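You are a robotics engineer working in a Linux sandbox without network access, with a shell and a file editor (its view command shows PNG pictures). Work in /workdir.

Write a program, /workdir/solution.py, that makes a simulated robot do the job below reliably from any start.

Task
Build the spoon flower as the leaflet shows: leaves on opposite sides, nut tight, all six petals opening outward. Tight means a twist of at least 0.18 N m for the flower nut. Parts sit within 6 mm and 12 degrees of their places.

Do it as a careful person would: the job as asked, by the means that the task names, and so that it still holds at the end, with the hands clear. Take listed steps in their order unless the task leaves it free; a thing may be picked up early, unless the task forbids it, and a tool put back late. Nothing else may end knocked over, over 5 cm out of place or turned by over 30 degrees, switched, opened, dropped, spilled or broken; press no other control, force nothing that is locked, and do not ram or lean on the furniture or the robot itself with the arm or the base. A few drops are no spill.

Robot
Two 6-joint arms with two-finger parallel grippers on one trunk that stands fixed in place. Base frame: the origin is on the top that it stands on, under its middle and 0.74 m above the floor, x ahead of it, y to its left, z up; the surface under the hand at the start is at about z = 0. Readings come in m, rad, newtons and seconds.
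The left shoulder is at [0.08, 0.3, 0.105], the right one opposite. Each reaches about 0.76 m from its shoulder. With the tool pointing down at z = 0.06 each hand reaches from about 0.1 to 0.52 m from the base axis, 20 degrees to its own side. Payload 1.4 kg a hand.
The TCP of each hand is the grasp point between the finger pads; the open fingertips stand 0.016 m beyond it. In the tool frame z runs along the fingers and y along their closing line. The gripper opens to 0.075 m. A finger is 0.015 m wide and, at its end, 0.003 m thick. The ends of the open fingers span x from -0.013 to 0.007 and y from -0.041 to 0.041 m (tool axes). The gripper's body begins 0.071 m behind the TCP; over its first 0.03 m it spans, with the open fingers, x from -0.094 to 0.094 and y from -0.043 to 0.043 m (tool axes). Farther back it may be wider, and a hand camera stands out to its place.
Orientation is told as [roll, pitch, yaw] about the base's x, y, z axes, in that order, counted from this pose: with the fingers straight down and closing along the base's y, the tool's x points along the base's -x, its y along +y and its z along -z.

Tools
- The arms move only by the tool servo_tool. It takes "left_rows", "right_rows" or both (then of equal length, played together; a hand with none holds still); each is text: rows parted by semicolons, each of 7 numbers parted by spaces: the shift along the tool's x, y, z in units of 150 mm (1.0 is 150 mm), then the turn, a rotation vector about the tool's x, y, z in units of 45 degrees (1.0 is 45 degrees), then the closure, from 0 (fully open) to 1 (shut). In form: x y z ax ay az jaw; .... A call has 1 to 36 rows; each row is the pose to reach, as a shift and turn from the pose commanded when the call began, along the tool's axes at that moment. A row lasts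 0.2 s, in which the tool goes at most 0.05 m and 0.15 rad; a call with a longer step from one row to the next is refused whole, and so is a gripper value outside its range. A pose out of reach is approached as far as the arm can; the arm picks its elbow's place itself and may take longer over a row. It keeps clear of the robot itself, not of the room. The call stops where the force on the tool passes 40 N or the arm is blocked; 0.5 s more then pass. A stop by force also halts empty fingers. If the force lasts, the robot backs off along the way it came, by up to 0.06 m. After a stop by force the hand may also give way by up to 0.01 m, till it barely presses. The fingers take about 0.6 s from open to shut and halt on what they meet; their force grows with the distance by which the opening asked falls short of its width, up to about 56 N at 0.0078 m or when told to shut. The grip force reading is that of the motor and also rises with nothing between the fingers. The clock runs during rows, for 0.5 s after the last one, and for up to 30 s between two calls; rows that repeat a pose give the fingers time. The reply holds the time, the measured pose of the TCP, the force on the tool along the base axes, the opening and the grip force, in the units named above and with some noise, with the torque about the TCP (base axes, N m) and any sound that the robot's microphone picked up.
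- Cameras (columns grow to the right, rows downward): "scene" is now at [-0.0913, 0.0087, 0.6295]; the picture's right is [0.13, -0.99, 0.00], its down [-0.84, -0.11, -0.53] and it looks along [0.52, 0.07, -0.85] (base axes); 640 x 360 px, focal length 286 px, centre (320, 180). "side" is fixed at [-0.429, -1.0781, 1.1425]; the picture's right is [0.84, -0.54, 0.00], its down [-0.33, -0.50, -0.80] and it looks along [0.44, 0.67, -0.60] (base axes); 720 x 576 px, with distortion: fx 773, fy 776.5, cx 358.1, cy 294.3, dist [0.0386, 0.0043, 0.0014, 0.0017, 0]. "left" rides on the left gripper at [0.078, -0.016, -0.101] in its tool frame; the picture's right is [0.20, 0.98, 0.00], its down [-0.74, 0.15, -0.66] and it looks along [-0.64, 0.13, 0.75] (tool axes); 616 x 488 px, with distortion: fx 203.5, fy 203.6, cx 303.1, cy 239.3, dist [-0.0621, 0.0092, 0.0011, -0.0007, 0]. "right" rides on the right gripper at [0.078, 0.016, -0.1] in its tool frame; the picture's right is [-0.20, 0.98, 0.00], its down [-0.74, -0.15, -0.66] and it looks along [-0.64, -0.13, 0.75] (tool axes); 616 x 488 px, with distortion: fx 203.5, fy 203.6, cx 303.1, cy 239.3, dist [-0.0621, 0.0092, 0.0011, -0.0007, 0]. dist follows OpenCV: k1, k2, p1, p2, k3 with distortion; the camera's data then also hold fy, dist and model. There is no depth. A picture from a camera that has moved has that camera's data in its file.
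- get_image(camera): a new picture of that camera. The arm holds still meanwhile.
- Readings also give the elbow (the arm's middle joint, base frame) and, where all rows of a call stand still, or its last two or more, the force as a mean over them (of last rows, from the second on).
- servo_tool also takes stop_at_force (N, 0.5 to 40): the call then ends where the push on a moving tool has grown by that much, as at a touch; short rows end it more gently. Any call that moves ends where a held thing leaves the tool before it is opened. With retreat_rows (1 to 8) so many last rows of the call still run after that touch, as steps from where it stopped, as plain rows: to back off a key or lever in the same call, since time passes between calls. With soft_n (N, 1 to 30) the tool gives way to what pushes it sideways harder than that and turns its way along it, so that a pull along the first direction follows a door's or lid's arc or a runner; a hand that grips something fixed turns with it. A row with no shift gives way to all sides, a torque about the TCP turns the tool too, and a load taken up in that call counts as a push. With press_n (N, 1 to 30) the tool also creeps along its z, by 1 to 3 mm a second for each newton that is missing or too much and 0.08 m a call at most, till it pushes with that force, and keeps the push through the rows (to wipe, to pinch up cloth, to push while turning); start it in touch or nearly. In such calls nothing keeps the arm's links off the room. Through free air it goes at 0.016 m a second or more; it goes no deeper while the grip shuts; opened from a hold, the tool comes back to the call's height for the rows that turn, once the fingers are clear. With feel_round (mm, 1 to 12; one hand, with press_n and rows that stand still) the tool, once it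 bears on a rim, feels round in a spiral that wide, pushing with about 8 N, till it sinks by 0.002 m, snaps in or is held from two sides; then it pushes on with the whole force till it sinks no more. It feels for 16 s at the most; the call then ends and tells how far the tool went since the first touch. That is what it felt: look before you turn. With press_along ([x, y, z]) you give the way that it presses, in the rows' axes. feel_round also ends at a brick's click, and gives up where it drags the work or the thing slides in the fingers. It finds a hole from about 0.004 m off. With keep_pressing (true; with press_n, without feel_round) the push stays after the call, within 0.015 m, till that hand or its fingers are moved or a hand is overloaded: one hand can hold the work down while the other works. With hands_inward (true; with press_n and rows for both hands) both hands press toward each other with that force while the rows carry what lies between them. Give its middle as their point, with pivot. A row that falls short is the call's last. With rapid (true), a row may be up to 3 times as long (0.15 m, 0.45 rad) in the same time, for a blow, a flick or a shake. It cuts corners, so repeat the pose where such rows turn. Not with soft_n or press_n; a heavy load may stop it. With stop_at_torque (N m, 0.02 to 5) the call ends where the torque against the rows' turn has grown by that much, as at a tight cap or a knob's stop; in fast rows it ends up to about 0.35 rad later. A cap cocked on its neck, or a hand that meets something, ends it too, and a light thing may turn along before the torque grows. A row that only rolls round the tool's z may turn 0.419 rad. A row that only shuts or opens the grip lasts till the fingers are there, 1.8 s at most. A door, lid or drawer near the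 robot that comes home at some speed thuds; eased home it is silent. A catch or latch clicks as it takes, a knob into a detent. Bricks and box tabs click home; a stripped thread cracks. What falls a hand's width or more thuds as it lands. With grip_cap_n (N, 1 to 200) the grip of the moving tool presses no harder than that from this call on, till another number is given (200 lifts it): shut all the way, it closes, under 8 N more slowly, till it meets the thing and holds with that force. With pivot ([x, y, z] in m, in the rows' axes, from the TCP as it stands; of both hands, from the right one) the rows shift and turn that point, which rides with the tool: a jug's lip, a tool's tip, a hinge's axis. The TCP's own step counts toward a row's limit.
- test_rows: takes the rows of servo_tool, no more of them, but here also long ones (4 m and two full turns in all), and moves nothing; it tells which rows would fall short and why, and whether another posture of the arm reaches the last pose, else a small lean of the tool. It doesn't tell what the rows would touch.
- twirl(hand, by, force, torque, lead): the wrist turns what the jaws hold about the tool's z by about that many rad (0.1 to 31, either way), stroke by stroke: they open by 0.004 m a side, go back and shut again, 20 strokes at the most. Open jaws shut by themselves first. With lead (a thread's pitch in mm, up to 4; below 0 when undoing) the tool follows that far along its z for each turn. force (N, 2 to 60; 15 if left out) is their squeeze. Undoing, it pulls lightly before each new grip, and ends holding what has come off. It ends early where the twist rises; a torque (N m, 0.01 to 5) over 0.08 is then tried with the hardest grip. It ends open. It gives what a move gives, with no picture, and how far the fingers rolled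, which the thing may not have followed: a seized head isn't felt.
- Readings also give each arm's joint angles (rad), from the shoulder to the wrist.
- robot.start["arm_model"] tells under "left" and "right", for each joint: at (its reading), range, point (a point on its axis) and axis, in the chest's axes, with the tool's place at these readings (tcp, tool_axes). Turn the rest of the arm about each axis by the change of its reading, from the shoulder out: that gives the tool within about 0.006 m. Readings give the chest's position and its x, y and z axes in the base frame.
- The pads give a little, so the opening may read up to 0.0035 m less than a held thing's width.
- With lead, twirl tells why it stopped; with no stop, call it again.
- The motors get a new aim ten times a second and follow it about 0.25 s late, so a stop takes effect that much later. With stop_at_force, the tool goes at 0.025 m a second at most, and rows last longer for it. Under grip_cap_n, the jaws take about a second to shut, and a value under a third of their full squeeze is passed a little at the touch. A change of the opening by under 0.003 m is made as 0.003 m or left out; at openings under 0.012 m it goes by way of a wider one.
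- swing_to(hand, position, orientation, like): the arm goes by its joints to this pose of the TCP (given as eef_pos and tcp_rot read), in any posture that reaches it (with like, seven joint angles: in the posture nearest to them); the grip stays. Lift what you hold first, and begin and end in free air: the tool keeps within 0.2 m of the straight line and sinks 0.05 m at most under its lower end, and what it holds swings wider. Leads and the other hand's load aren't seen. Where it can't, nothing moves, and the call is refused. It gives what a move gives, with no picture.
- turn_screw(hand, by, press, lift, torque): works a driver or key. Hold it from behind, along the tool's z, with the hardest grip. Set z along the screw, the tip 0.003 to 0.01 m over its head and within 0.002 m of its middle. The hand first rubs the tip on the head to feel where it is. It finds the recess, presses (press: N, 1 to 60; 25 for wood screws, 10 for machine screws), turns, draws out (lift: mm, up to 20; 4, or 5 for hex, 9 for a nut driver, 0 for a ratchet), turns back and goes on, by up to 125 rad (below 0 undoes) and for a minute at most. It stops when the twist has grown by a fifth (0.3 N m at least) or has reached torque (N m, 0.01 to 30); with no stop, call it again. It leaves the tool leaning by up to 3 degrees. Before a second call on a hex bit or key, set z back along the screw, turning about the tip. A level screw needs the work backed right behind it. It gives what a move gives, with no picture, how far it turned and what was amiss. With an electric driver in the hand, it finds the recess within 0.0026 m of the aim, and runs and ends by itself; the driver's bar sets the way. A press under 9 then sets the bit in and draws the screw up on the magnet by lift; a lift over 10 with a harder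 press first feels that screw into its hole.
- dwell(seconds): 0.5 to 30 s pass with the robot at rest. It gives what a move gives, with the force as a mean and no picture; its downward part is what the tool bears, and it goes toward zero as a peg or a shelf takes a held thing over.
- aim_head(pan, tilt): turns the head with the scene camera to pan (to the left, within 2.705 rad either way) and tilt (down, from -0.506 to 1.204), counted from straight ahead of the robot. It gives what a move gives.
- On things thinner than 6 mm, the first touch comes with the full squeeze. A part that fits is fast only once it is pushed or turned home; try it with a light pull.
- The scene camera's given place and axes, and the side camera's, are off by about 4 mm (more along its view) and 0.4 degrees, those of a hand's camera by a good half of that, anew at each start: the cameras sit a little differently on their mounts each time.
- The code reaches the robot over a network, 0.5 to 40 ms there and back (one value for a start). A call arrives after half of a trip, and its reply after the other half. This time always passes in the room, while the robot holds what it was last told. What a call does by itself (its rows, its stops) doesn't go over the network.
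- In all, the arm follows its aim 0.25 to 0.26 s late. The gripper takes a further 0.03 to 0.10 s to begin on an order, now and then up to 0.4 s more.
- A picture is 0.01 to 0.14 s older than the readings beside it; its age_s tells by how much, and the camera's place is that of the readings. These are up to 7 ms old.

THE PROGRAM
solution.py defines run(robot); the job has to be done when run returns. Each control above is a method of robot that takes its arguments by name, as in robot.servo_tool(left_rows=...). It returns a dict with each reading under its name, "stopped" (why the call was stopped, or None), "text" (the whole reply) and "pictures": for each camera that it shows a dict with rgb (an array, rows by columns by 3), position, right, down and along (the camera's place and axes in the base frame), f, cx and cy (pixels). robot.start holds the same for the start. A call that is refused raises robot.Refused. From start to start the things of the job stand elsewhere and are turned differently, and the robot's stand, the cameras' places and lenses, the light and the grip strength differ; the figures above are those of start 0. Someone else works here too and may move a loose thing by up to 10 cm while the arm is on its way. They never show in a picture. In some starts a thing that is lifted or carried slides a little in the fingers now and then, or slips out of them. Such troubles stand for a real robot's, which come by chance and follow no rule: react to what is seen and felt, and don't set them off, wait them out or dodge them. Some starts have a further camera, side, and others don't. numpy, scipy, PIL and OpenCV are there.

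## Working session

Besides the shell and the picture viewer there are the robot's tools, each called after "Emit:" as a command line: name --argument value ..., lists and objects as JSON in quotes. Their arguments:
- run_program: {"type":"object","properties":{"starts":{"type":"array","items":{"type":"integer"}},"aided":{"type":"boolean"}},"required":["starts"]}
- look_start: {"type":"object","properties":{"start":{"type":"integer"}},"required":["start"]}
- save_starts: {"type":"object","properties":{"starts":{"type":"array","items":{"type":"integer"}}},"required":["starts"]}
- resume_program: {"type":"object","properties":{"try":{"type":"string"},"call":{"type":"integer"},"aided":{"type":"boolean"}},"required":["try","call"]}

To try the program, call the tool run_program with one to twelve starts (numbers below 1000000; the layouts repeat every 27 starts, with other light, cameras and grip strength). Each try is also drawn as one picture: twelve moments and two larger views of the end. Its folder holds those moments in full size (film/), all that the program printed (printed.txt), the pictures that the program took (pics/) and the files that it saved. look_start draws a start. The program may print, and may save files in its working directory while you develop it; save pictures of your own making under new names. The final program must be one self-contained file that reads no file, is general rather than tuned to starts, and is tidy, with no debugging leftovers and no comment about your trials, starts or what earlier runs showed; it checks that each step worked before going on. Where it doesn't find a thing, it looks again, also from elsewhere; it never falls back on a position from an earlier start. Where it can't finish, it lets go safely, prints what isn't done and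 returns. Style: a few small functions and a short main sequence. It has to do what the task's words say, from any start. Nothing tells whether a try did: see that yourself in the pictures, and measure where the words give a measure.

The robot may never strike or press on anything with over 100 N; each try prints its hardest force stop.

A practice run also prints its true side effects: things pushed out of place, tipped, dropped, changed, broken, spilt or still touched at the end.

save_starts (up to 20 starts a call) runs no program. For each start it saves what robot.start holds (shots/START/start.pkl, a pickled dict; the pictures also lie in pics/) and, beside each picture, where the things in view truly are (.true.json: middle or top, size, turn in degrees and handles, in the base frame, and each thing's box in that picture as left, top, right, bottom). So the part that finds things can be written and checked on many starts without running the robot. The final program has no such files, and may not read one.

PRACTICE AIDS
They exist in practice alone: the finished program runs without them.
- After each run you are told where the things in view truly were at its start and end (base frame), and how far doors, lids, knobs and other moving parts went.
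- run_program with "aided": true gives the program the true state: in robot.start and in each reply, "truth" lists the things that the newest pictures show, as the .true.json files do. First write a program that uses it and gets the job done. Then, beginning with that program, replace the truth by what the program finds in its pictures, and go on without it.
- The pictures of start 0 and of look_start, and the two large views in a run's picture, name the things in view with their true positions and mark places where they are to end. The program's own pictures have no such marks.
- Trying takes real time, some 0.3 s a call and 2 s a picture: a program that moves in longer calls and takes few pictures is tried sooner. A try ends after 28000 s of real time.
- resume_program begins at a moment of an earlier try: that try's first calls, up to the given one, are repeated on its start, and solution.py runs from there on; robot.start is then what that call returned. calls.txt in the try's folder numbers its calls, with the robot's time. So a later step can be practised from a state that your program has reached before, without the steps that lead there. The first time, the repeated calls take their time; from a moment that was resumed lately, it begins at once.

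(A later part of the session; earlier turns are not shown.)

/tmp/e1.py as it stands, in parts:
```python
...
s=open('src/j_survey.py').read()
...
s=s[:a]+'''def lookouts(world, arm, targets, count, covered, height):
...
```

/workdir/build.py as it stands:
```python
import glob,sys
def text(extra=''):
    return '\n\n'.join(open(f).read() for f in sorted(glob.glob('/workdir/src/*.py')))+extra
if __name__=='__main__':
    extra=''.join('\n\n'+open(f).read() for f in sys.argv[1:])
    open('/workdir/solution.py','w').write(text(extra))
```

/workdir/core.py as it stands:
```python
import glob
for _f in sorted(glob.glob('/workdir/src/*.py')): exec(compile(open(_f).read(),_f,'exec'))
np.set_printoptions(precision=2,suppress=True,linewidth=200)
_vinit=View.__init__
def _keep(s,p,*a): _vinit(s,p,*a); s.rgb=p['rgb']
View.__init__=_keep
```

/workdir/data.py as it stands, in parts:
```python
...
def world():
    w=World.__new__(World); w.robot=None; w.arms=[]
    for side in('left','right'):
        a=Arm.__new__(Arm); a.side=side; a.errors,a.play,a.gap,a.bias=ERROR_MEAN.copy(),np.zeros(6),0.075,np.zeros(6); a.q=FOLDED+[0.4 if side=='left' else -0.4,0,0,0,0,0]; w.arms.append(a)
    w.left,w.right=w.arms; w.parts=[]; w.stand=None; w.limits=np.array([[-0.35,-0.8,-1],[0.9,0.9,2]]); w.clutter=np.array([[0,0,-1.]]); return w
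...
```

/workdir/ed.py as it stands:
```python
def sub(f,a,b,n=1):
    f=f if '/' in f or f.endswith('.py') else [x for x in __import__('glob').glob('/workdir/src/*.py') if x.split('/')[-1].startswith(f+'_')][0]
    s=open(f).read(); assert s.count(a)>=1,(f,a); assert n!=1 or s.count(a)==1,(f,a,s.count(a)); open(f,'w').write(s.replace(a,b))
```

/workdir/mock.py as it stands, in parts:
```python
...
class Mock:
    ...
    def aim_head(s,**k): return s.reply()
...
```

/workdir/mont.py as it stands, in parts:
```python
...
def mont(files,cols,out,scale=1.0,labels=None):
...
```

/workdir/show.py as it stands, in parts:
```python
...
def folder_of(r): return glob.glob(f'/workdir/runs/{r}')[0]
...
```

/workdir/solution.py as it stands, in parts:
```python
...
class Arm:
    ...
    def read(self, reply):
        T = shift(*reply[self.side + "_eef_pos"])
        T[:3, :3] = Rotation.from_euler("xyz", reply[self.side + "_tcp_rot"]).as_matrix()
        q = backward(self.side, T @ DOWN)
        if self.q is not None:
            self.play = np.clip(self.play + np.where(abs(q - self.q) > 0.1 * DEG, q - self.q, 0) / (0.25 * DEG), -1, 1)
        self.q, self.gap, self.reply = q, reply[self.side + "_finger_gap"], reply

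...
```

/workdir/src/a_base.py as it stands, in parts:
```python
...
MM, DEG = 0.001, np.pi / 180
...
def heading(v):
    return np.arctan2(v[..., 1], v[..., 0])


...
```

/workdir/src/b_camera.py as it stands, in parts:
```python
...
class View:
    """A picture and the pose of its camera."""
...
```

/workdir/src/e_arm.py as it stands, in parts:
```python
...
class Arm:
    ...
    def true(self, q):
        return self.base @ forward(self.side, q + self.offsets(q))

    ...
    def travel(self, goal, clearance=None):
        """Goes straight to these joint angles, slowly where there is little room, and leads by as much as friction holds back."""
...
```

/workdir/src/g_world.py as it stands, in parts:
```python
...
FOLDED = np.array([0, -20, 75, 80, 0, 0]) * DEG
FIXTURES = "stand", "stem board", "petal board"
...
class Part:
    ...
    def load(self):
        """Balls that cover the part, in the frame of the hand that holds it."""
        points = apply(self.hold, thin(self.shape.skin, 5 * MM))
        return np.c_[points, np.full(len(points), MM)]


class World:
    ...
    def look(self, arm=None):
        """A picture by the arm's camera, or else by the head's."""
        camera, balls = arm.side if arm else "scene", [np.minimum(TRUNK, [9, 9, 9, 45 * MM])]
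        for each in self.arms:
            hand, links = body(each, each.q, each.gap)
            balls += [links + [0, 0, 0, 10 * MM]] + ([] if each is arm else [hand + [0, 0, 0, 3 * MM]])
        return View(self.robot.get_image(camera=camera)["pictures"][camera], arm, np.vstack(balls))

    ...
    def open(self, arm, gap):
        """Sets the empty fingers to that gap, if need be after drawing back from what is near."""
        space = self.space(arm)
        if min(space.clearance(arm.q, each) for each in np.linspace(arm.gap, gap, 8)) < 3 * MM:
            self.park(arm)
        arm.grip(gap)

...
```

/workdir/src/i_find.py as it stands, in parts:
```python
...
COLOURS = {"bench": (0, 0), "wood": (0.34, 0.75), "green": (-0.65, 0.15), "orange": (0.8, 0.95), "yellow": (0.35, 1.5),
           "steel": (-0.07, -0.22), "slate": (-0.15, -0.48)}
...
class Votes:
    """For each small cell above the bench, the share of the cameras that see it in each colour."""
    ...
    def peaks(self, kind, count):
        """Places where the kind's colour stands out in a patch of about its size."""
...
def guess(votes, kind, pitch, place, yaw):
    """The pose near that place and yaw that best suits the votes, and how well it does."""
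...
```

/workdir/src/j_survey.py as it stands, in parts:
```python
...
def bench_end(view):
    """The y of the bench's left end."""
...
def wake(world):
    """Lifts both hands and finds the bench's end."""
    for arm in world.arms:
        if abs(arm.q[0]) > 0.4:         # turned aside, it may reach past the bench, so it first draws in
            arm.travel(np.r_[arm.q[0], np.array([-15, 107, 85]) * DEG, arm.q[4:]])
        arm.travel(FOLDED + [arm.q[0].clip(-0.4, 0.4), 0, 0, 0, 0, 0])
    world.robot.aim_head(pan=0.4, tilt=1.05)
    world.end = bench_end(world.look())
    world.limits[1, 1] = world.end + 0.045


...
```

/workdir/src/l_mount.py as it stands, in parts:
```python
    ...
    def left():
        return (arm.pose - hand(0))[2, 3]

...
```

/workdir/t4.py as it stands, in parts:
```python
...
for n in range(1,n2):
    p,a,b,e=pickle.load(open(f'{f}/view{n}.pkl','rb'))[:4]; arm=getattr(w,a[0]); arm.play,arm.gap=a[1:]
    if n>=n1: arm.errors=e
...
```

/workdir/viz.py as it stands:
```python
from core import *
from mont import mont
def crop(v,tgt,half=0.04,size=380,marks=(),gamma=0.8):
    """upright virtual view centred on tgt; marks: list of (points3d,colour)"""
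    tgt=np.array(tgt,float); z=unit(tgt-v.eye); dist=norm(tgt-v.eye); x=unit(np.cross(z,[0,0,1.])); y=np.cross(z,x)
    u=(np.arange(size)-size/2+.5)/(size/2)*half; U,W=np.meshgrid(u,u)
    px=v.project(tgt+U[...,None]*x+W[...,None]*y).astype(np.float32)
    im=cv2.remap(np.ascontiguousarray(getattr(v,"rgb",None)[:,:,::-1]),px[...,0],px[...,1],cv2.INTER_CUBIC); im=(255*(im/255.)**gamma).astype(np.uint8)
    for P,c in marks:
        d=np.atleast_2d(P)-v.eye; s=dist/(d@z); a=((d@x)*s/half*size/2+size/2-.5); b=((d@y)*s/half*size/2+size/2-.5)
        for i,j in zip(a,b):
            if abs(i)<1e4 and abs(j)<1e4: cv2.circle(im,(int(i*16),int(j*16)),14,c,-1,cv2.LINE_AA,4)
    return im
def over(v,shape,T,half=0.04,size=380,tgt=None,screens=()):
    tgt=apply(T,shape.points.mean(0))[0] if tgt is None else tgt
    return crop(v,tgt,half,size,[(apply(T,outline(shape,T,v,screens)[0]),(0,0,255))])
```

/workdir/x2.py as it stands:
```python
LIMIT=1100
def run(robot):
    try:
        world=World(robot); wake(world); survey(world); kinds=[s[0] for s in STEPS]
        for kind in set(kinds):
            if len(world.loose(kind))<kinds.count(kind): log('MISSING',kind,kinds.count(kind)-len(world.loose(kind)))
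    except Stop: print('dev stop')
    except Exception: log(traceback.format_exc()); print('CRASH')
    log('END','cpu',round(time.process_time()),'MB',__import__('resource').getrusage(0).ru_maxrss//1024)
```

```bash
cd /workdir; cat > t25.py <<'E'
"""fixture finding on the first tour of a run"""
from show import *
f=folder_of(sys.argv[1]); w=world(); w.built={}; V=[]
for n in range(1,int(sys.argv[2])):
    p,a,b,e,S=pickle.load(open(f'{f}/view{n}.pkl','rb')); arm=getattr(w,a[0]); arm.play,arm.gap=a[1:]; w.end=S['end']
    V.append(View(dict(p,rgb=cv2.imdecode(p['rgb'],1)),arm,b))
Q=Votes(V,w.end); print(w.end,{a.side:t for a,t in Q.bench.items()})
for t in S['truth'] or []:
    if 'board' in t['name'] or 'stand' in t['name']: print(t['name'],t['centre'],t['yaw'])
for kind in FIXTURES:
    for p in Q.peaks(kind,8):
        T,m=guess(Q,kind,0,p,0); print(kind,p,T[:2,3],round(heading(T[:3,0])/DEG),round(m,2))
im=np.hstack([np.uint8((Q.share[list(COLOURS).index(c)][:,:,1:4].mean(2)*255).clip(0,255)) for c in('wood','slate')]); cv2.imwrite('v/b.png',cv2.resize(im,None,fx=2,fy=2))
I=[]
for v in V[::3]:
    I.append(v.rgb[...,::-1]); I.append(np.uint8([(200,200,200),(200,150,90),(0,160,0),(255,120,0),(255,255,0),(40,40,255),(0,0,0),(255,0,255)])[v.colours][...,::-1])
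mont(I,4,'v/a.png',0.6,['']*len(I))
E
OMP_NUM_THREADS=1 timeout 300 python3 t25.py 051_start38 22; cat mont.py
```

```text
0.5120000000000007 {'right': array([10.08,  0.12,  0.32], dtype=float32), 'left': array([10.  ,  0.18,  0.38], dtype=float32)}
flower stand [0.36, 0.395, 0.095] -90.0
stand [0.33 0.39 0.04] [0.36 0.39] -85 0.23
stand [ 0.37 -0.24  0.04] [ 0.38 -0.24] -14 0.12
stand [ 0.06 -0.23  0.02] [ 0.03 -0.2 ] -27 0.1
stand [-0.05  0.04  0.04] [-0.05  0.06] 37 0.03
stem board [0.31 0.21 0.05] [0.37 0.23] 4 0.37
stem board [0.28 0.54 0.06] [0.37 0.58] -3 0.16
stem board [ 0.7  -0.04  0.05] [0.78 0.01] 1 0.11
stem board [ 0.7  -0.17  0.05] [ 0.76 -0.18] -90 0.13
stem board [ 0.7  -0.39  0.04] [ 0.77 -0.36] -85 0.1
stem board [ 0.3  -0.39  0.  ] [ 0.37 -0.34] -90 0.08
stem board [ 0.37 -0.18  0.04] [ 0.38 -0.16] -90 0.08
stem board [-0.05  0.54  0.06] [-0.06  0.62] -5 0.02
petal board [0.3  0.21 0.05] [0.37 0.23] 0 0.41
petal board [0.27 0.54 0.06] [0.37 0.57] -1 0.18
petal board [ 0.7  -0.04  0.04] [ 0.68 -0.  ] 2 0.11
petal board [ 0.7  -0.18  0.05] [ 0.76 -0.16] -89 0.11
petal board [ 0.7  -0.39  0.04] [ 0.76 -0.35] -87 0.1
petal board [ 0.3  -0.39  0.  ] [ 0.36 -0.4 ] -90 0.08
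petal board [-0.05  0.54  0.06] [-0.12  0.61] -1 0.02
petal board [ 0.38 -0.18  0.04] [ 0.38 -0.2 ] -83 0.07
import sys,cv2,numpy as np
def mont(files,cols,out,scale=1.0,labels=None):
    ims=[]
    for i,f in enumerate(files):
        im=cv2.imread(f) if isinstance(f,str) else f
        if scale!=1: im=cv2.resize(im,None,fx=scale,fy=scale,interpolation=cv2.INTER_CUBIC if scale>1 else cv2.INTER_AREA)
        im=im.copy()
        if labels: cv2.putText(im,str(labels[i]),(5,18),0,0.55,(0,255,255),1,cv2.LINE_AA)
        ims.append(im)
    h=max(i.shape[0] for i in ims); w=max(i.shape[1] for i in ims)
    rows=(len(ims)+cols-1)//cols
    M=np.zeros((rows*h,cols*w,3),np.uint8)
    for k,i in enumerate(ims): M[k//cols*h:k//cols*h+i.shape[0],k%cols*w:k%cols*w+i.shape[1]]=i
    cv2.imwrite(out,M)
if __name__=='__main__':
    import os
    mont(sys.argv[4:],int(sys.argv[2]),sys.argv[1],float(sys.argv[3]),[os.path.basename(f) for f in sys.argv[4:]])
```

View /workdir/v/a.png

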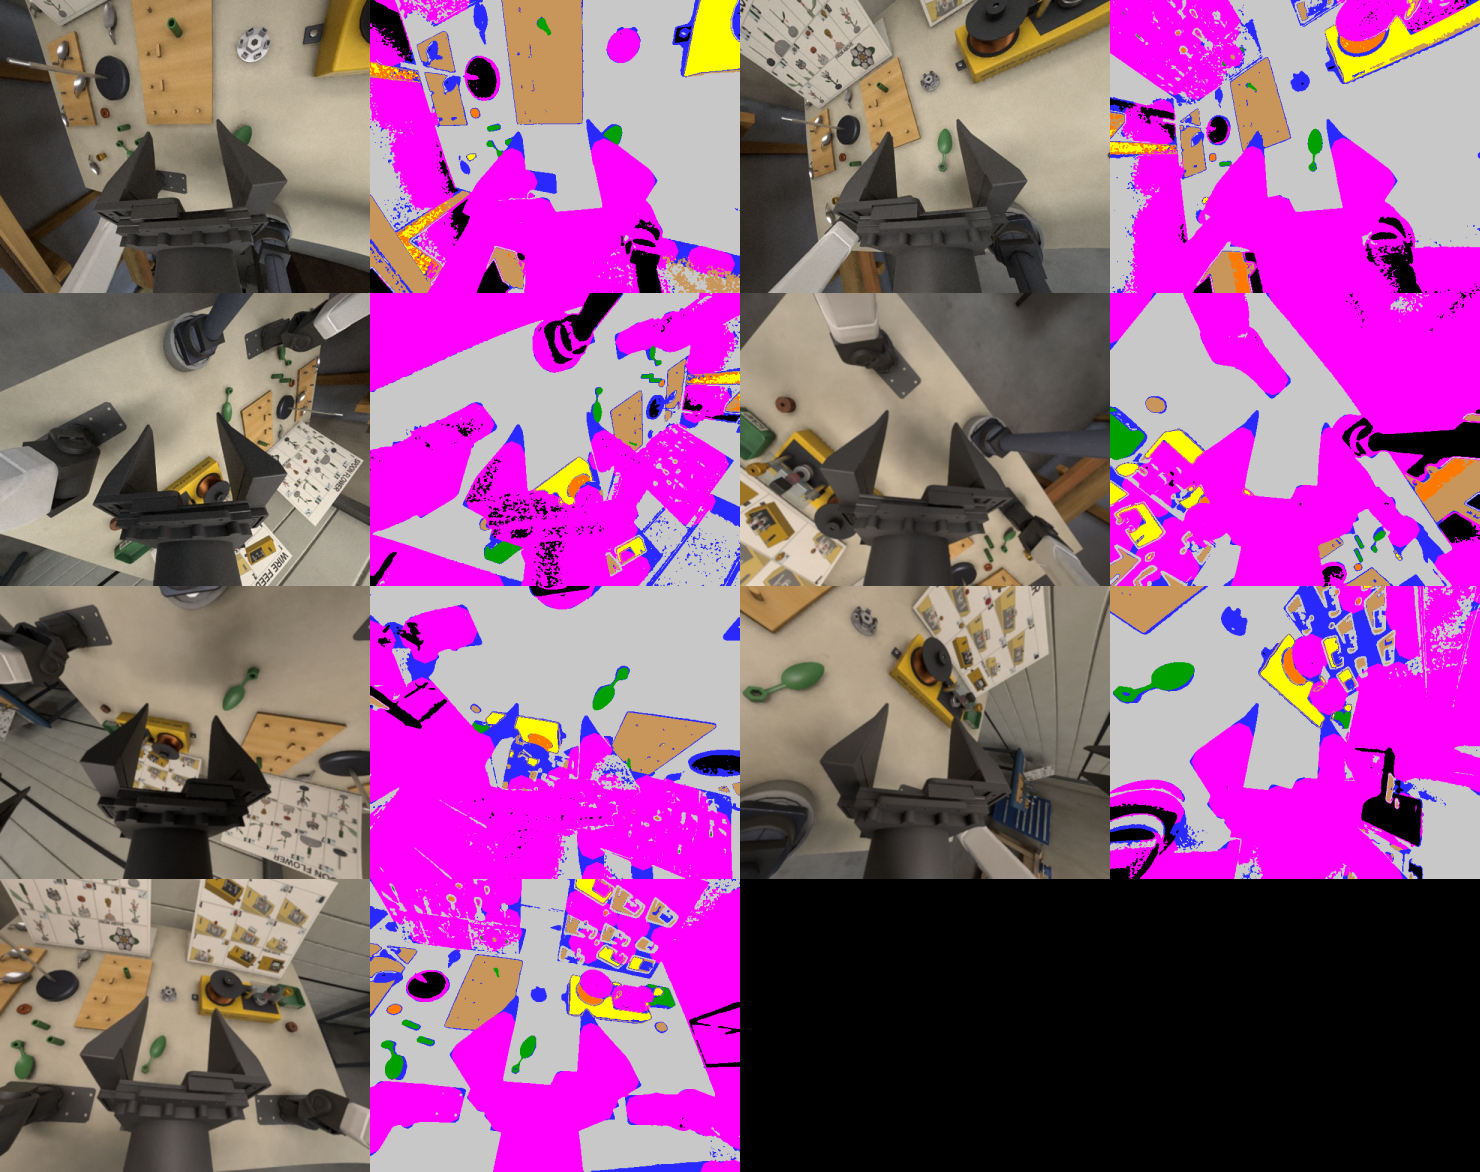

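View /workdir/runs/051_start38/film.png

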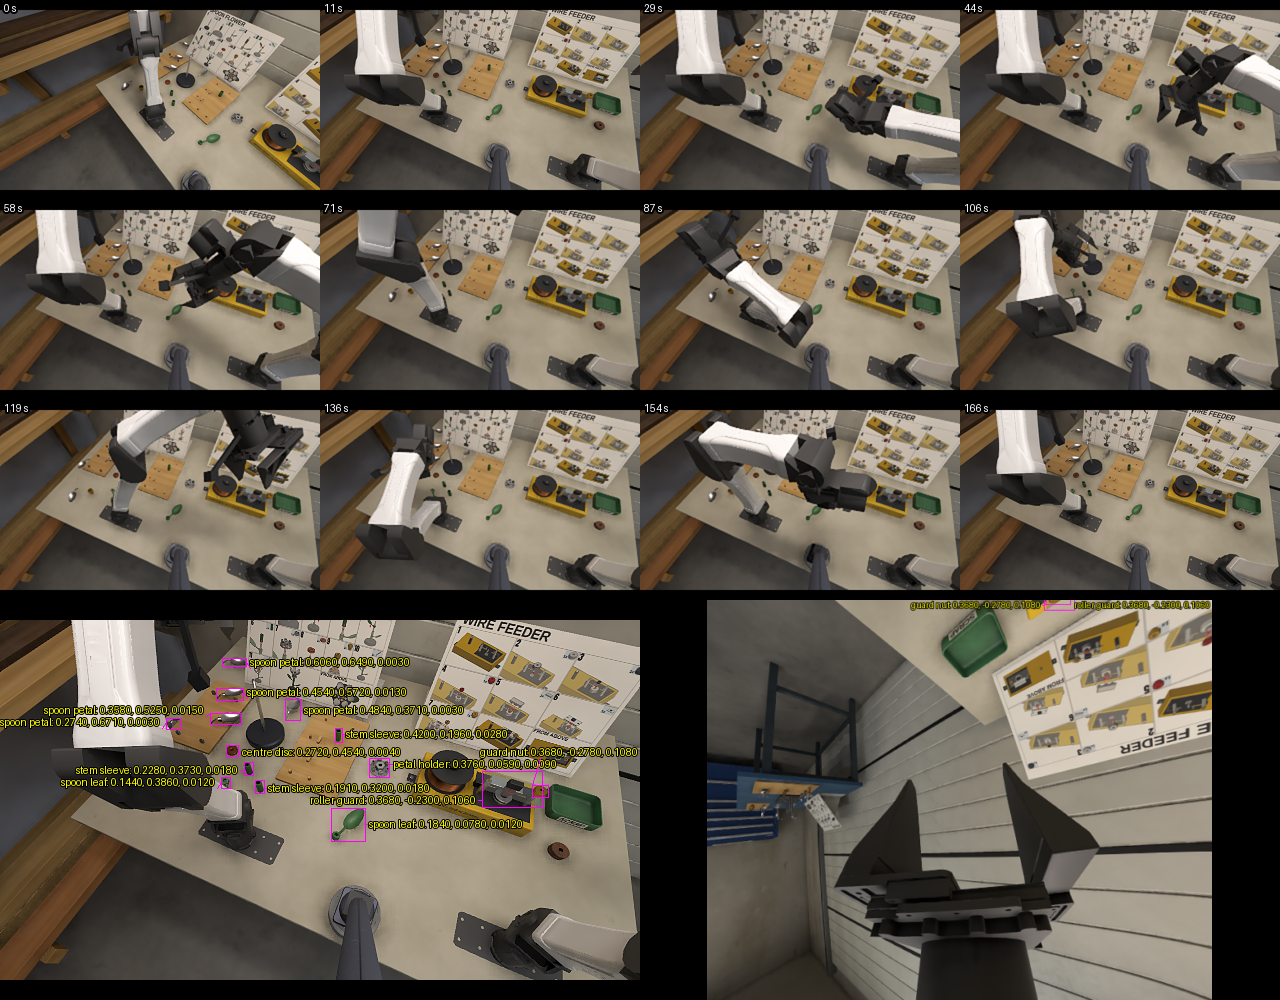

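```bash
cd /workdir; python3 - <<'E'
from ed import *
sub('j','''    """Lifts both hands and finds the bench's end."""
    for arm in world.arms:
''','''    """Lifts both hands and finds the bench's end, which the left arm may hide in any one picture."""
    world.robot.aim_head(pan=0.4, tilt=1.05)
    views = [world.look()]
    for arm in world.arms:
''')
sub('j','''    world.robot.aim_head(pan=0.4, tilt=1.05)
    world.end = bench_end(world.look())
''','''    views.append(world.look())
    world.left.travel(FOLDED - [0.4, 0, 0, 0, 0, 0])
    world.end = max(bench_end(view) for view in views + [world.look()])
''')
E
cat > t26.py <<'E'
from data import *
import json
class R:
    Refused=KeyError
    def swing_to(s,**k): raise KeyError
    def get_image(s,camera): return s.start
for n in range(27):
    r=R(); r.start=pickle.load(open(f'shots/{n}/start.pkl','rb')); w=World(r)
    st=[t for f in glob.glob(f'shots/{n}/pics/*.true.json') for t in (lambda j:j if isinstance(j,list) else j.get('things',[]))(json.load(open(f))) if t['name']=='flower stand']
    print(n,round(bench_end(w.look()),3),st and round(st[0]['centre'][1]+0.305,3),np.round(r.start['head pan, tilt'],2),round(w.left.q[0],2),round(w.right.q[0],2))
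E
OMP_NUM_THREADS=1 timeout 300 python3 t26.py
```

```text
0 0.412 [] [0.13 1.02] -0.01 0.01
1 0.6 [] [0.54 0.94] 1.03 0.01
2 0.604 [] [0.74 1.07] -0.01 0.01
3 0.408 [] [0.4  0.95] -0.01 0.01
4 0.6 [] [0.48 0.99] 1.03 0.01
5 0.356 [] [-0.04  1.09] -0.01 0.01
6 0.356 [] [0.11 1.09] -0.01 0.01
7 0.82 [] [0.85 0.98] -0.01 0.01
8 0.504 [] [0.41 1.03] 0.84 0.01
9 0.42 [] [-0.09  1.11] -0.01 0.01
10 0.412 [] [-0.12  0.99] -0.01 0.01
11 0.704 [] [0.88 0.98] 1.09 0.01
12 0.408 [] [0.23 0.92] -0.01 0.01
13 0.404 [] [-0.11  0.98] -0.01 0.01
14 0.356 [] [0.24 0.98] -0.01 0.01
15 0.412 [] [0.3  0.94] -0.01 0.01
16 0.356 [] [0.18 1.02] -0.01 0.01
17 0.356 [] [0.11 1.06] -0.01 0.01
18 0.508 [] [0.34 0.96] -0.01 0.01
19 0.36 [] [0.1  1.03] -0.01 0.01
20 0.504 [] [0.34 1.07] -0.01 0.01
21 0.708 [] [0.84 0.83] 1.09 0.01
22 0.804 [] [0.99 0.92] 1.42 0.01
23 0.404 [] [0.03 0.88] -0.01 0.01
24 0.356 [] [0.09 0.92] -0.01 0.01
25 0.412 [] [0.01 1.05] -0.01 0.01
26 0.6 [] [0.38 1.01] -0.01 0.01
```

```bash
cd /workdir; cp -r src old/src_v8; python3 build.py dev2.py x2.py; python3 -c "import ast;ast.parse(open('solution.py').read())"; cat mock4.py
```

```text
"""full-flow dry run from a survey dump, with perception stubbed: python3 mock4.py 039_start17"""
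import sys,runpy,os,time,pickle; sys.path.insert(0,'/workdir')
from mock import Mock
import numpy as np
folder=sys.argv[1]; s=int(folder.split('start')[1]); m=Mock(s); G=runpy.run_path('/workdir/solution.py'); G=G['run'].__globals__
S=pickle.load(open(f'/workdir/runs/{folder}/survey0.pkl','rb')); m.truth=S['truth']
def survey(w):
    if w.parts: print('second survey'); sys.exit()
    w.clutter=S['clutter']; w.parts=[G['Part'](k,T,s) for k,T,s,*_ in S['parts']]; w.stand=w.parts[0]; w.stand.T=G['shift'](*w.stand.T[:3,3])@G['turn']('z',-np.pi/2)
    for a,e in zip(w.arms,S['errors']): a.errors=e
G['survey']=survey; G['bench_end']=lambda v:S['end']; G['fit']=lambda shape,T,*a,**k:(T,np.full(9,.8))
G['Arm'].press=lambda s,T,p,f:s.send([s.joints(G['shift'](z=-0.004)@T)]*3)
_fs=G['firm_stroke']; G['firm_stroke']=lambda *a:(_fs(*a),0.3)[1]
G['swung']=lambda T,*a:[T]
_st=m.servo_tool
def servo(**k):
    r=_st(**k); w=G['WORLD'][0]
    for a in w.arms:
        if a.jaw==1: m.gap[a.side]=r[a.side+'_finger_gap']=W.get(a.side,0.025)
    if 'stop_at_torque' in k:
        W['n']=W.get('n',0)+1
        if W['n']>4: r['stopped']='torque'
    return r
m.servo_tool=servo; W={}
_c=G['close_on']
def close_on(w,a,p,pose,width): W[a.side]=width; _c(w,a,p,pose,width)
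G['close_on']=close_on
import cProfile; t=time.time(); cProfile.runctx('G["run"](m)',globals(),{},'prof'); print('calls',m.calls,'sim',m.t,'real',time.time()-t)
import resource; print('MB',resource.getrusage(0).ru_maxrss//1024)
```

Emit:
run_program --starts '[28,29,31,32,33,34,35,38,48,49]' --aided true

```text
start 28: the program ran to its end; ended at 797 s after 261 calls; force stops 0; side effects: none; picture: runs/052_start28/film.png
truly, at the start (base frame, m): stem sleeve middle [0.334, 0.009, 0.018], turned -8.0 degrees; stem sleeve middle [0.257, 0.33, 0.018], turned -46.0 degrees; stem sleeve middle [0.244, 0.379, 0.018], turned 150.0 degrees; spoon leaf middle [0.294, 0.113, 0.026], turned -179.0 degrees; spoon leaf middle [0.184, 0.204, 0.012], turned 96.0 degrees; petal holder middle [0.482, 0.002, 0.009], turned 86.0 degrees; centre disc middle [0.13, 0.052, 0.004], turned 177.0 degrees; spoon petal middle [0.401, 0.487, 0.013], turned 44.0 degrees; spoon petal middle [0.493, 0.481, 0.011], turned 122.0 degrees; spoon petal middle [0.174, 0.569, 0.003], turned 161.0 degrees; spoon petal middle [0.409, 0.567, 0.011], turned -66.0 degrees; spoon petal middle [0.482, 0.332, 0.003], turned 60.0 degrees; spoon petal middle [0.468, 0.604, 0.0], turned -64.0 degrees; flower nut middle [0.18, 0.379, 0.013], turned 11.0 degrees; roller guard middle [0.368, -0.33, 0.106], turned -90.0 degrees; shaft nut middle [0.368, -0.33, 0.082], turned -90.0 degrees
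truly, at the end (base frame, m): stem sleeve middle [0.334, 0.009, 0.018], turned -8.0 degrees; stem sleeve middle [0.257, 0.33, 0.018], turned -46.0 degrees; stem sleeve middle [0.244, 0.379, 0.018], turned 150.0 degrees; spoon leaf middle [0.294, 0.113, 0.026], turned -179.0 degrees; spoon leaf middle [0.184, 0.204, 0.012], turned 96.0 degrees; petal holder middle [0.482, 0.002, 0.009], turned 86.0 degrees; centre disc middle [0.13, 0.052, 0.004], turned 177.0 degrees; spoon petal middle [0.401, 0.487, 0.013], turned 44.0 degrees; spoon petal middle [0.493, 0.481, 0.011], turned 122.0 degrees; spoon petal middle [0.174, 0.569, 0.003], turned 161.0 degrees; spoon petal middle [0.409, 0.567, 0.011], turned -66.0 degrees; spoon petal middle [0.482, 0.332, 0.003], turned 60.0 degrees; spoon petal middle [0.468, 0.604, 0.0], turned -64.0 degrees; flower nut middle [0.18, 0.379, 0.013], turned 11.0 degrees; flower stand middle [0.36, 0.295, 0.095], turned -90.0 degrees; petal board middle [0.37, 0.48, 0.012], turned -90.0 degrees

start 29: the program ran to its end; ended at 565 s after 184 calls; force stops 0; side effects: none; picture: runs/052_start29/film.png
truly, at the start (base frame, m): stem sleeve middle [0.263, 0.263, 0.018], turned -123.0 degrees; stem sleeve middle [0.5, 0.005, 0.008], turned 63.0 degrees; stem sleeve middle [0.209, 0.01, 0.018], turned -18.0 degrees; spoon leaf middle [0.416, 0.004, 0.014], turned -65.0 degrees; spoon leaf middle [0.374, 0.14, 0.028], turned 46.0 degrees; petal holder middle [0.585, -0.001, 0.009], turned -58.0 degrees; centre disc middle [0.459, 0.269, 0.004], turned -127.0 degrees; spoon petal middle [0.204, 0.441, 0.003], turned -2.0 degrees; spoon petal middle [0.182, 0.355, 0.003], turned 180.0 degrees; spoon petal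 middle [0.496, 0.365, 0.008], turned -34.0 degrees; spoon petal middle [0.107, 0.435, 0.003], turned -131.0 degrees; spoon petal middle [0.346, 0.38, 0.018], turned -73.0 degrees; spoon petal middle [0.176, 0.149, 0.003], turned -144.0 degrees; flower nut middle [0.047, 0.114, 0.013], turned -120.0 degrees; roller guard middle [0.368, -0.33, 0.106], turned -90.0 degrees; shaft nut middle [0.368, -0.33, 0.082], turned -90.0 degrees
truly, at the end (base frame, m): stem sleeve middle [0.263, 0.263, 0.018], turned -123.0 degrees; stem sleeve middle [0.5, 0.005, 0.008], turned 63.0 degrees; stem sleeve middle [0.209, 0.01, 0.018], turned -18.0 degrees; spoon leaf middle [0.416, 0.004, 0.014], turned -65.0 degrees; spoon leaf middle [0.374, 0.14, 0.028], turned 46.0 degrees; petal holder middle [0.585, -0.001, 0.009], turned -58.0 degrees; centre disc middle [0.459, 0.269, 0.004], turned -127.0 degrees; spoon petal middle [0.204, 0.441, 0.003], turned -2.0 degrees; spoon petal middle [0.182, 0.355, 0.003], turned 180.0 degrees; spoon petal middle [0.496, 0.365, 0.008], turned -34.0 degrees; spoon petal middle [0.107, 0.435, 0.003], turned -131.0 degrees; spoon petal middle [0.346, 0.38, 0.018], turned -73.0 degrees; spoon petal middle [0.176, 0.149, 0.003], turned -144.0 degrees; flower nut middle [0.047, 0.114, 0.013], turned -120.0 degrees; flower stand middle [0.36, 0.295, 0.095], turned -90.0 degrees; petal board middle [0.388, 0.472, 0.012], turned -94.0 degrees

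start 31: the program ran to its end; ended at 457 s after 148 calls; force stops 0; side effects: none; picture: runs/052_start31/film.png
truly, at the start (base frame, m): stem sleeve middle [0.397, -0.006, 0.018], turned -118.0 degrees; stem sleeve middle [0.395, -0.064, 0.018], turned -141.0 degrees; stem sleeve middle [0.306, -0.009, 0.018], turned 102.0 degrees; spoon leaf middle [0.126, 0.098, 0.012], turned -110.0 degrees; spoon leaf middle [0.472, 0.174, 0.032], turned -24.0 degrees; petal holder middle [0.335, 0.072, 0.019], turned -172.0 degrees; centre disc middle [0.15, 0.205, 0.004], turned 56.0 degrees; spoon petal middle [0.47, 0.309, 0.003], turned -60.0 degrees; spoon petal middle [0.16, 0.352, 0.003], turned -89.0 degrees; spoon petal middle [0.371, 0.437, 0.014], turned -147.0 degrees; spoon petal middle [0.401, 0.583, 0.003], turned 173.0 degrees; spoon petal middle [0.259, 0.536, 0.012], turned -13.0 degrees; spoon petal middle [0.181, 0.44, 0.003], turned 59.0 degrees; flower nut middle [0.197, 0.594, 0.013], turned -91.0 degrees; roller guard middle [0.368, -0.33, 0.106], turned -90.0 degrees; shaft nut middle [0.368, -0.33, 0.082], turned -90.0 degrees
truly, at the end (base frame, m): stem sleeve middle [0.397, -0.006, 0.018], turned -118.0 degrees; stem sleeve middle [0.395, -0.064, 0.018], turned -141.0 degrees; stem sleeve middle [0.306, -0.009, 0.018], turned 102.0 degrees; spoon leaf middle [0.126, 0.098, 0.012], turned -110.0 degrees; spoon leaf middle [0.472, 0.174, 0.032], turned -24.0 degrees; petal holder middle [0.335, 0.072, 0.019], turned -172.0 degrees; centre disc middle [0.15, 0.205, 0.004], turned 56.0 degrees; spoon petal middle [0.47, 0.309, 0.003], turned -60.0 degrees; spoon petal middle [0.16, 0.352, 0.003], turned -89.0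 degrees; spoon petal middle [0.371, 0.437, 0.014], turned -147.0 degrees; spoon petal middle [0.401, 0.583, 0.003], turned 173.0 degrees; spoon petal middle [0.259, 0.536, 0.012], turned -13.0 degrees; spoon petal middle [0.181, 0.44, 0.003], turned 59.0 degrees; flower nut middle [0.197, 0.594, 0.013], turned -91.0 degrees; flower stand middle [0.36, 0.295, 0.095], turned -90.0 degrees; stem parts board middle [0.382, 0.128, 0.011], turned -88.0 degrees

start 32: the program ran to its end; ended at 622 s after 201 calls; force stops 0; side effects: none; picture: runs/052_start32/film.png
truly, at the start (base frame, m): stem sleeve middle [0.391, 0.005, 0.018], turned 129.0 degrees; stem sleeve middle [0.465, -0.168, 0.028], turned -35.0 degrees; stem sleeve middle [0.45, -0.246, 0.018], turned -89.0 degrees; spoon leaf middle [0.032, -0.143, 0.012], turned -78.0 degrees; spoon leaf middle [0.224, -0.27, 0.012], turned -177.0 degrees; petal holder middle [0.132, 0.017, 0.009], turned 83.0 degrees; centre disc middle [0.175, -0.134, 0.01], turned -61.0 degrees; spoon petal middle [0.365, 0.153, 0.011], turned 43.0 degrees; spoon petal middle [0.28, 0.209, 0.013], turned 133.0 degrees; spoon petal middle [0.103, 0.108, 0.003], turned 72.0 degrees; spoon petal middle [0.441, 0.085, 0.003], turned 89.0 degrees; spoon petal middle [0.26, 0.276, 0.013], turned -137.0 degrees; spoon petal middle [0.045, 0.196, 0.049], turned -175.0 degrees; flower nut middle [0.454, 0.031, 0.013], turned 98.0 degrees; petal board middle [0.335, 0.232, 0.012], turned -91.0 degrees; spool nut middle [0.33, -0.45, 0.098], turned -90.0 degrees
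truly, at the end (base frame, m): stem sleeve middle [0.391, 0.005, 0.018], turned 129.0 degrees; stem sleeve middle [0.465, -0.168, 0.028], turned -35.0 degrees; stem sleeve middle [0.45, -0.246, 0.018], turned -89.0 degrees; spoon leaf middle [0.032, -0.143, 0.012], turned -78.0 degrees; spoon leaf middle [0.224, -0.27, 0.012], turned -177.0 degrees; petal holder middle [0.132, 0.017, 0.009], turned 83.0 degrees; centre disc middle [0.175, -0.134, 0.01], turned -61.0 degrees; spoon petal middle [0.365, 0.153, 0.011], turned 43.0 degrees; spoon petal middle [0.28, 0.209, 0.013], turned 133.0 degrees; spoon petal middle [0.103, 0.108, 0.003], turned 72.0 degrees; spoon petal middle [0.441, 0.085, 0.003], turned 89.0 degrees; spoon petal middle [0.26, 0.276, 0.013], turned -137.0 degrees; spoon petal middle [0.045, 0.196, 0.049], turned -175.0 degrees; flower nut middle [0.454, 0.031, 0.013], turned 98.0 degrees; flower stand middle [0.31, 0.045, 0.095], turned -90.0 degrees; stem parts board middle [0.325, -0.119, 0.011], turned -88.0 degrees

start 33: the program ran to its end; ended at 611 s after 196 calls; force stops 0; side effects: none; picture: runs/052_start33/film.png
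truly, at the start (base frame, m): stem sleeve middle [0.191, -0.108, 0.028], turned 131.0 degrees; stem sleeve middle [0.143, -0.146, 0.018], turned 49.0 degrees; stem sleeve middle [0.402, -0.123, 0.028], turned 101.0 degrees; spoon leaf middle [0.418, -0.274, 0.012], turned 119.0 degrees; spoon leaf middle [0.295, -0.18, 0.022], turned -57.0 degrees; petal holder middle [0.104, 0.07, 0.009], turned -160.0 degrees; centre disc middle [0.251, -0.054, 0.014], turned -151.0 degrees; spoon petal middle [0.371, 0.162, 0.013], turned -105.0 degrees; spoon petal middle [0.32, 0.333, 0.003], turned 174.0 degrees; spoon petal middle [0.196, 0.162, 0.011], turned 155.0 degrees; spoon petal middle [0.073, 0.149, 0.003], turned -39.0 degrees; spoon petal middle [0.305, 0.119, 0.008], turned -9.0 degrees; spoon petal middle [0.19, 0.019, 0.003], turned -166.0 degrees; flower nut middle [0.118, -0.094, 0.013], turned 51.0 degrees; petal board middle [0.325, 0.213, 0.012], turned -84.0 degrees; spool nut middle [0.33, -0.45, 0.098], turned -90.0 degrees
truly, at the end (base frame, m): stem sleeve middle [0.191, -0.108, 0.028], turned 131.0 degrees; stem sleeve middle [0.143, -0.146, 0.018], turned 49.0 degrees; stem sleeve middle [0.402, -0.123, 0.028], turned 101.0 degrees; spoon leaf middle [0.418, -0.274, 0.012], turned 119.0 degrees; spoon leaf middle [0.295, -0.18, 0.022], turned -57.0 degrees; petal holder middle [0.104, 0.07, 0.009], turned -160.0 degrees; centre disc middle [0.251, -0.054, 0.014], turned -151.0 degrees; spoon petal middle [0.371, 0.162, 0.013], turned -105.0 degrees; spoon petal middle [0.32, 0.333, 0.003], turned 174.0 degrees; spoon petal middle [0.196, 0.162, 0.011], turned 155.0 degrees; spoon petal middle [0.073, 0.149, 0.003], turned -39.0 degrees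; spoon petal middle [0.305, 0.119, 0.008], turned -9.0 degrees; spoon petal middle [0.19, 0.019, 0.003], turned -166.0 degrees; flower nut middle [0.118, -0.094, 0.013], turned 51.0 degrees; flower stand middle [0.31, 0.045, 0.095], turned -90.0 degrees; stem parts board middle [0.325, -0.135, 0.011], turned -90.0 degrees

start 34: the program ran to its end; ended at 490 s after 179 calls; force stops 0; side effects: none; picture: runs/052_start34/film.png
truly, at the start (base frame, m): stem sleeve middle [0.378, 0.211, 0.008], turned 179.0 degrees; stem sleeve middle [0.495, 0.447, 0.018], turned -164.0 degrees; stem sleeve middle [0.548, 0.184, 0.018], turned 163.0 degrees; spoon leaf middle [0.297, 0.256, 0.026], turned 178.0 degrees; spoon leaf middle [0.165, 0.253, 0.012], turned 97.0 degrees; petal holder middle [0.208, 0.138, 0.009], turned -39.0 degrees; centre disc middle [0.221, 0.373, 0.009], turned 60.0 degrees; spoon petal middle [0.257, 0.589, 0.007], turned -90.0 degrees; spoon petal middle [0.152, 0.703, 0.003], turned 157.0 degrees; spoon petal middle [0.206, 0.464, 0.003], turned 23.0 degrees; spoon petal middle [0.412, 0.646, 0.013], turned -94.0 degrees; spoon petal middle [0.464, 0.491, 0.003], turned -171.0 degrees; spoon petal middle [0.144, 0.56, 0.003], turned 58.0 degrees; flower nut middle [0.159, 0.771, 0.013], turned -138.0 degrees; stem parts board middle [0.375, 0.315, 0.011], turned -90.0 degrees; guard nut middle [0.368, -0.178, 0.108], turned -90.0 degrees
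truly, at the end (base frame, m): stem sleeve middle [0.378, 0.211, 0.008], turned 179.0 degrees; stem sleeve middle [0.495, 0.447, 0.018], turned -164.0 degrees; stem sleeve middle [0.548, 0.184, 0.018], turned 163.0 degrees; spoon leaf middle [0.297, 0.256, 0.026], turned 178.0 degrees; spoon leaf middle [0.165, 0.253, 0.012], turned 97.0 degrees; petal holder middle [0.208, 0.138, 0.009], turned -39.0 degrees; centre disc middle [0.221, 0.373, 0.009], turned 60.0 degrees; spoon petal middle [0.257, 0.589, 0.007], turned -90.0 degrees; spoon petal middle [0.152, 0.703, 0.003], turned 157.0 degrees; spoon petal middle [0.206, 0.464, 0.003], turned 23.0 degrees; spoon petal middle [0.412, 0.646, 0.013], turned -94.0 degrees; spoon petal middle [0.464, 0.491, 0.003], turned -171.0 degrees; spoon petal middle [0.144, 0.56, 0.003], turned 58.0 degrees; flower nut middle [0.159, 0.771, 0.013], turned -138.0 degrees; flower stand middle [0.36, 0.495, 0.095], turned -90.0 degrees; petal board middle [0.37, 0.68, 0.012], turned -90.0 degrees

start 35: the program ran to its end; ended at 757 s after 255 calls; force stops 0; side effects: none; picture: runs/052_start35/film.png
truly, at the start (base frame, m): stem sleeve middle [0.438, -0.052, 0.028], turned 138.0 degrees; stem sleeve middle [0.242, 0.194, 0.018], turned -165.0 degrees; stem sleeve middle [0.339, -0.089, 0.018], turned -79.0 degrees; spoon leaf middle [0.399, -0.145, 0.012], turned -76.0 degrees; spoon leaf middle [0.345, 0.036, 0.023], turned -48.0 degrees; petal holder middle [0.476, 0.179, 0.009], turned 25.0 degrees; centre disc middle [0.286, -0.115, 0.004], turned -155.0 degrees; spoon petal middle [0.138, 0.426, 0.003], turned -108.0 degrees; spoon petal middle [0.303, 0.349, 0.013], turned -69.0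 degrees; spoon petal middle [0.435, 0.471, 0.007], turned 53.0 degrees; spoon petal middle [0.295, 0.435, 0.011], turned -132.0 degrees; spoon petal middle [0.186, 0.341, 0.003], turned -17.0 degrees; spoon petal middle [0.486, 0.398, 0.013], turned 113.0 degrees; flower nut middle [0.186, 0.214, 0.013], turned 22.0 degrees; spool nut middle [0.38, -0.3, 0.098], turned -90.0 degrees; wire spool middle [0.38, -0.3, 0.068], turned -90.0 degrees
truly, at the end (base frame, m): stem sleeve middle [0.438, -0.052, 0.028], turned 138.0 degrees; stem sleeve middle [0.242, 0.194, 0.018], turned -165.0 degrees; stem sleeve middle [0.339, -0.089, 0.018], turned -79.0 degrees; spoon leaf middle [0.399, -0.145, 0.012], turned -76.0 degrees; spoon leaf middle [0.345, 0.036, 0.023], turned -48.0 degrees; petal holder middle [0.476, 0.179, 0.009], turned 25.0 degrees; centre disc middle [0.286, -0.115, 0.004], turned -155.0 degrees; spoon petal middle [0.138, 0.426, 0.003], turned -108.0 degrees; spoon petal middle [0.303, 0.349, 0.013], turned -69.0 degrees; spoon petal middle [0.435, 0.471, 0.007], turned 53.0 degrees; spoon petal middle [0.295, 0.435, 0.011], turned -132.0 degrees; spoon petal middle [0.186, 0.341, 0.003], turned -17.0 degrees; spoon petal middle [0.486, 0.398, 0.013], turned 113.0 degrees; flower nut middle [0.186, 0.214, 0.013], turned 22.0 degrees; flower stand middle [0.36, 0.195, 0.095], turned -90.0 degrees; petal board middle [0.37, 0.38, 0.012], turned -90.0 degrees

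start 38: the program ran to its end; ended at 722 s after 246 calls; force stops 0; side effects: none; picture: runs/052_start38/film.png
truly, at the start (base frame, m): stem sleeve middle [0.228, 0.373, 0.018], turned 68.0 degrees; stem sleeve middle [0.42, 0.196, 0.028], turned 146.0 degrees; stem sleeve middle [0.191, 0.32, 0.018], turned -87.0 degrees; spoon leaf middle [0.184, 0.078, 0.012], turned -23.0 degrees; spoon leaf middle [0.144, 0.386, 0.012], turned -140.0 degrees; petal holder middle [0.376, 0.059, 0.009], turned 80.0 degrees; centre disc middle [0.272, 0.454, 0.004], turned 75.0 degrees; spoon petal middle [0.274, 0.671, 0.003], turned 170.0 degrees; spoon petal middle [0.606, 0.649, 0.003], turned -70.0 degrees; spoon petal middle [0.078, 0.584, 0.003], turned -164.0 degrees; spoon petal middle [0.358, 0.525, 0.015], turned -44.0 degrees; spoon petal middle [0.484, 0.371, 0.003], turned 1.0 degrees; spoon petal middle [0.454, 0.572, 0.013], turned -44.0 degrees; flower nut middle [0.125, 0.508, 0.013], turned 95.0 degrees; guard nut middle [0.368, -0.278, 0.108], turned -90.0 degrees; roller guard middle [0.368, -0.23, 0.106], turned -90.0 degrees
truly, at the end (base frame, m): stem sleeve middle [0.228, 0.373, 0.018], turned 68.0 degrees; stem sleeve middle [0.42, 0.196, 0.028], turned 146.0 degrees; stem sleeve middle [0.191, 0.32, 0.018], turned -87.0 degrees; spoon leaf middle [0.184, 0.078, 0.012], turned -23.0 degrees; spoon leaf middle [0.144, 0.386, 0.012], turned -140.0 degrees; petal holder middle [0.376, 0.059, 0.009], turned 80.0 degrees; centre disc middle [0.272, 0.454, 0.004], turned 75.0 degrees; spoon petal middle [0.274, 0.671, 0.003], turned 170.0 degrees; spoon petal middle [0.606, 0.649, 0.003], turned -70.0 degrees; spoon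 petal middle [0.078, 0.584, 0.003], turned -164.0 degrees; spoon petal middle [0.358, 0.525, 0.015], turned -44.0 degrees; spoon petal middle [0.484, 0.371, 0.003], turned 1.0 degrees; spoon petal middle [0.454, 0.572, 0.013], turned -44.0 degrees; flower nut middle [0.125, 0.508, 0.013], turned 95.0 degrees; flower stand middle [0.36, 0.395, 0.095], turned -90.0 degrees; guard nut middle [0.368, -0.278, 0.108], turned -90.0 degrees

start 48: the program ran to its end; ended at 495 s after 164 calls; force stops 0; side effects: none; picture: runs/052_start48/film.png
truly, at the start (base frame, m): stem sleeve middle [0.237, 0.402, 0.018], turned 137.0 degrees; stem sleeve middle [0.461, 0.267, 0.028], turned -21.0 degrees; stem sleeve middle [0.123, 0.258, 0.018], turned -127.0 degrees; spoon leaf middle [0.346, 0.058, 0.012], turned 150.0 degrees; spoon leaf middle [0.282, 0.179, 0.022], turned 79.0 degrees; petal holder middle [0.488, 0.085, 0.009], turned -176.0 degrees; centre disc middle [0.232, 0.267, 0.013], turned -11.0 degrees; spoon petal middle [0.174, 0.59, 0.003], turned 21.0 degrees; spoon petal middle [0.119, 0.493, 0.003], turned -168.0 degrees; spoon petal middle [0.495, 0.559, 0.013], turned -74.0 degrees; spoon petal middle [0.168, 0.393, 0.003], turned 31.0 degrees; spoon petal middle [0.104, 0.636, 0.003], turned 90.0 degrees; spoon petal middle [0.466, 0.421, 0.003], turned -157.0 degrees; flower nut middle [0.327, 0.482, 0.013], turned -103.0 degrees; guard nut middle [0.368, -0.278, 0.108], turned -90.0 degrees; roller guard middle [0.368, -0.23, 0.106], turned -90.0 degrees
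truly, at the end (base frame, m): stem sleeve middle [0.237, 0.402, 0.018], turned 137.0 degrees; stem sleeve middle [0.461, 0.267, 0.028], turned -21.0 degrees; stem sleeve middle [0.123, 0.258, 0.018], turned -127.0 degrees; spoon leaf middle [0.346, 0.058, 0.012], turned 150.0 degrees; spoon leaf middle [0.282, 0.179, 0.022], turned 79.0 degrees; petal holder middle [0.488, 0.085, 0.009], turned -176.0 degrees; centre disc middle [0.232, 0.267, 0.013], turned -11.0 degrees; spoon petal middle [0.174, 0.59, 0.003], turned 21.0 degrees; spoon petal middle [0.119, 0.493, 0.003], turned -168.0 degrees; spoon petal middle [0.495, 0.559, 0.013], turned -74.0 degrees; spoon petal middle [0.168, 0.393, 0.003], turned 31.0 degrees; spoon petal middle [0.104, 0.636, 0.003], turned 90.0 degrees; spoon petal middle [0.466, 0.421, 0.003], turned -157.0 degrees; flower nut middle [0.327, 0.482, 0.013], turned -103.0 degrees; flower stand middle [0.36, 0.395, 0.095], turned -90.0 degrees; stem parts board middle [0.375, 0.215, 0.011], turned -90.0 degrees

start 49: the program ran to its end; ended at 484 s after 155 calls; force stops 0; side effects: none; picture: runs/052_start49/film.png
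truly, at the start (base frame, m): stem sleeve middle [0.345, 0.156, 0.018], turned 109.0 degrees; stem sleeve middle [0.234, 0.535, 0.018], turned -53.0 degrees; stem sleeve middle [0.282, 0.481, 0.018], turned -92.0 degrees; spoon leaf middle [0.501, 0.358, 0.022], turned 73.0 degrees; spoon leaf middle [0.324, 0.343, 0.03], turned 70.0 degrees; petal holder middle [0.173, 0.209, 0.009], turned -91.0 degrees; centre disc middle [0.147, 0.471, 0.004], turned -79.0 degrees; spoon petal middle [0.387, 0.663, 0.018], turned -170.0 degrees; spoon petal middle [0.176, 0.55, 0.003], turned 45.0 degrees; spoon petal middle [0.224, 0.669, 0.007], turned 176.0 degrees; spoon petal middle [0.468, 0.531, 0.003], turned 88.0 degrees; spoon petal middle [0.088, 0.666, 0.003], turned -69.0 degrees; spoon petal middle [0.304, 0.649, 0.013], turned 153.0 degrees; flower nut middle [0.134, 0.384, 0.013], turned -155.0 degrees; guard nut middle [0.368, -0.178, 0.108], turned -90.0 degrees; scrap tray middle [0.44, -0.31, 0.015], turned -90.0 degrees
truly, at the end (base frame, m): stem sleeve middle [0.345, 0.156, 0.018], turned 109.0 degrees; stem sleeve middle [0.234, 0.535, 0.018], turned -53.0 degrees; stem sleeve middle [0.282, 0.481, 0.018], turned -92.0 degrees; spoon leaf middle [0.501, 0.358, 0.022], turned 73.0 degrees; spoon leaf middle [0.324, 0.343, 0.03], turned 70.0 degrees; petal holder middle [0.173, 0.209, 0.009], turned -91.0 degrees; centre disc middle [0.147, 0.471, 0.004], turned -79.0 degrees; spoon petal middle [0.387, 0.663, 0.018], turned -170.0 degrees; spoon petal middle [0.176, 0.55, 0.003], turned 45.0 degrees; spoon petal middle [0.224, 0.669, 0.007], turned 176.0 degrees; spoon petal middle [0.468, 0.531, 0.003], turned 88.0 degrees; spoon petal middle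 [0.088, 0.666, 0.003], turned -69.0 degrees; spoon petal middle [0.304, 0.649, 0.013], turned 153.0 degrees; flower nut middle [0.134, 0.384, 0.013], turned -155.0 degrees; flower stand middle [0.36, 0.495, 0.095], turned -90.0 degrees; stem parts board middle [0.375, 0.315, 0.011], turned -90.0 degrees
```

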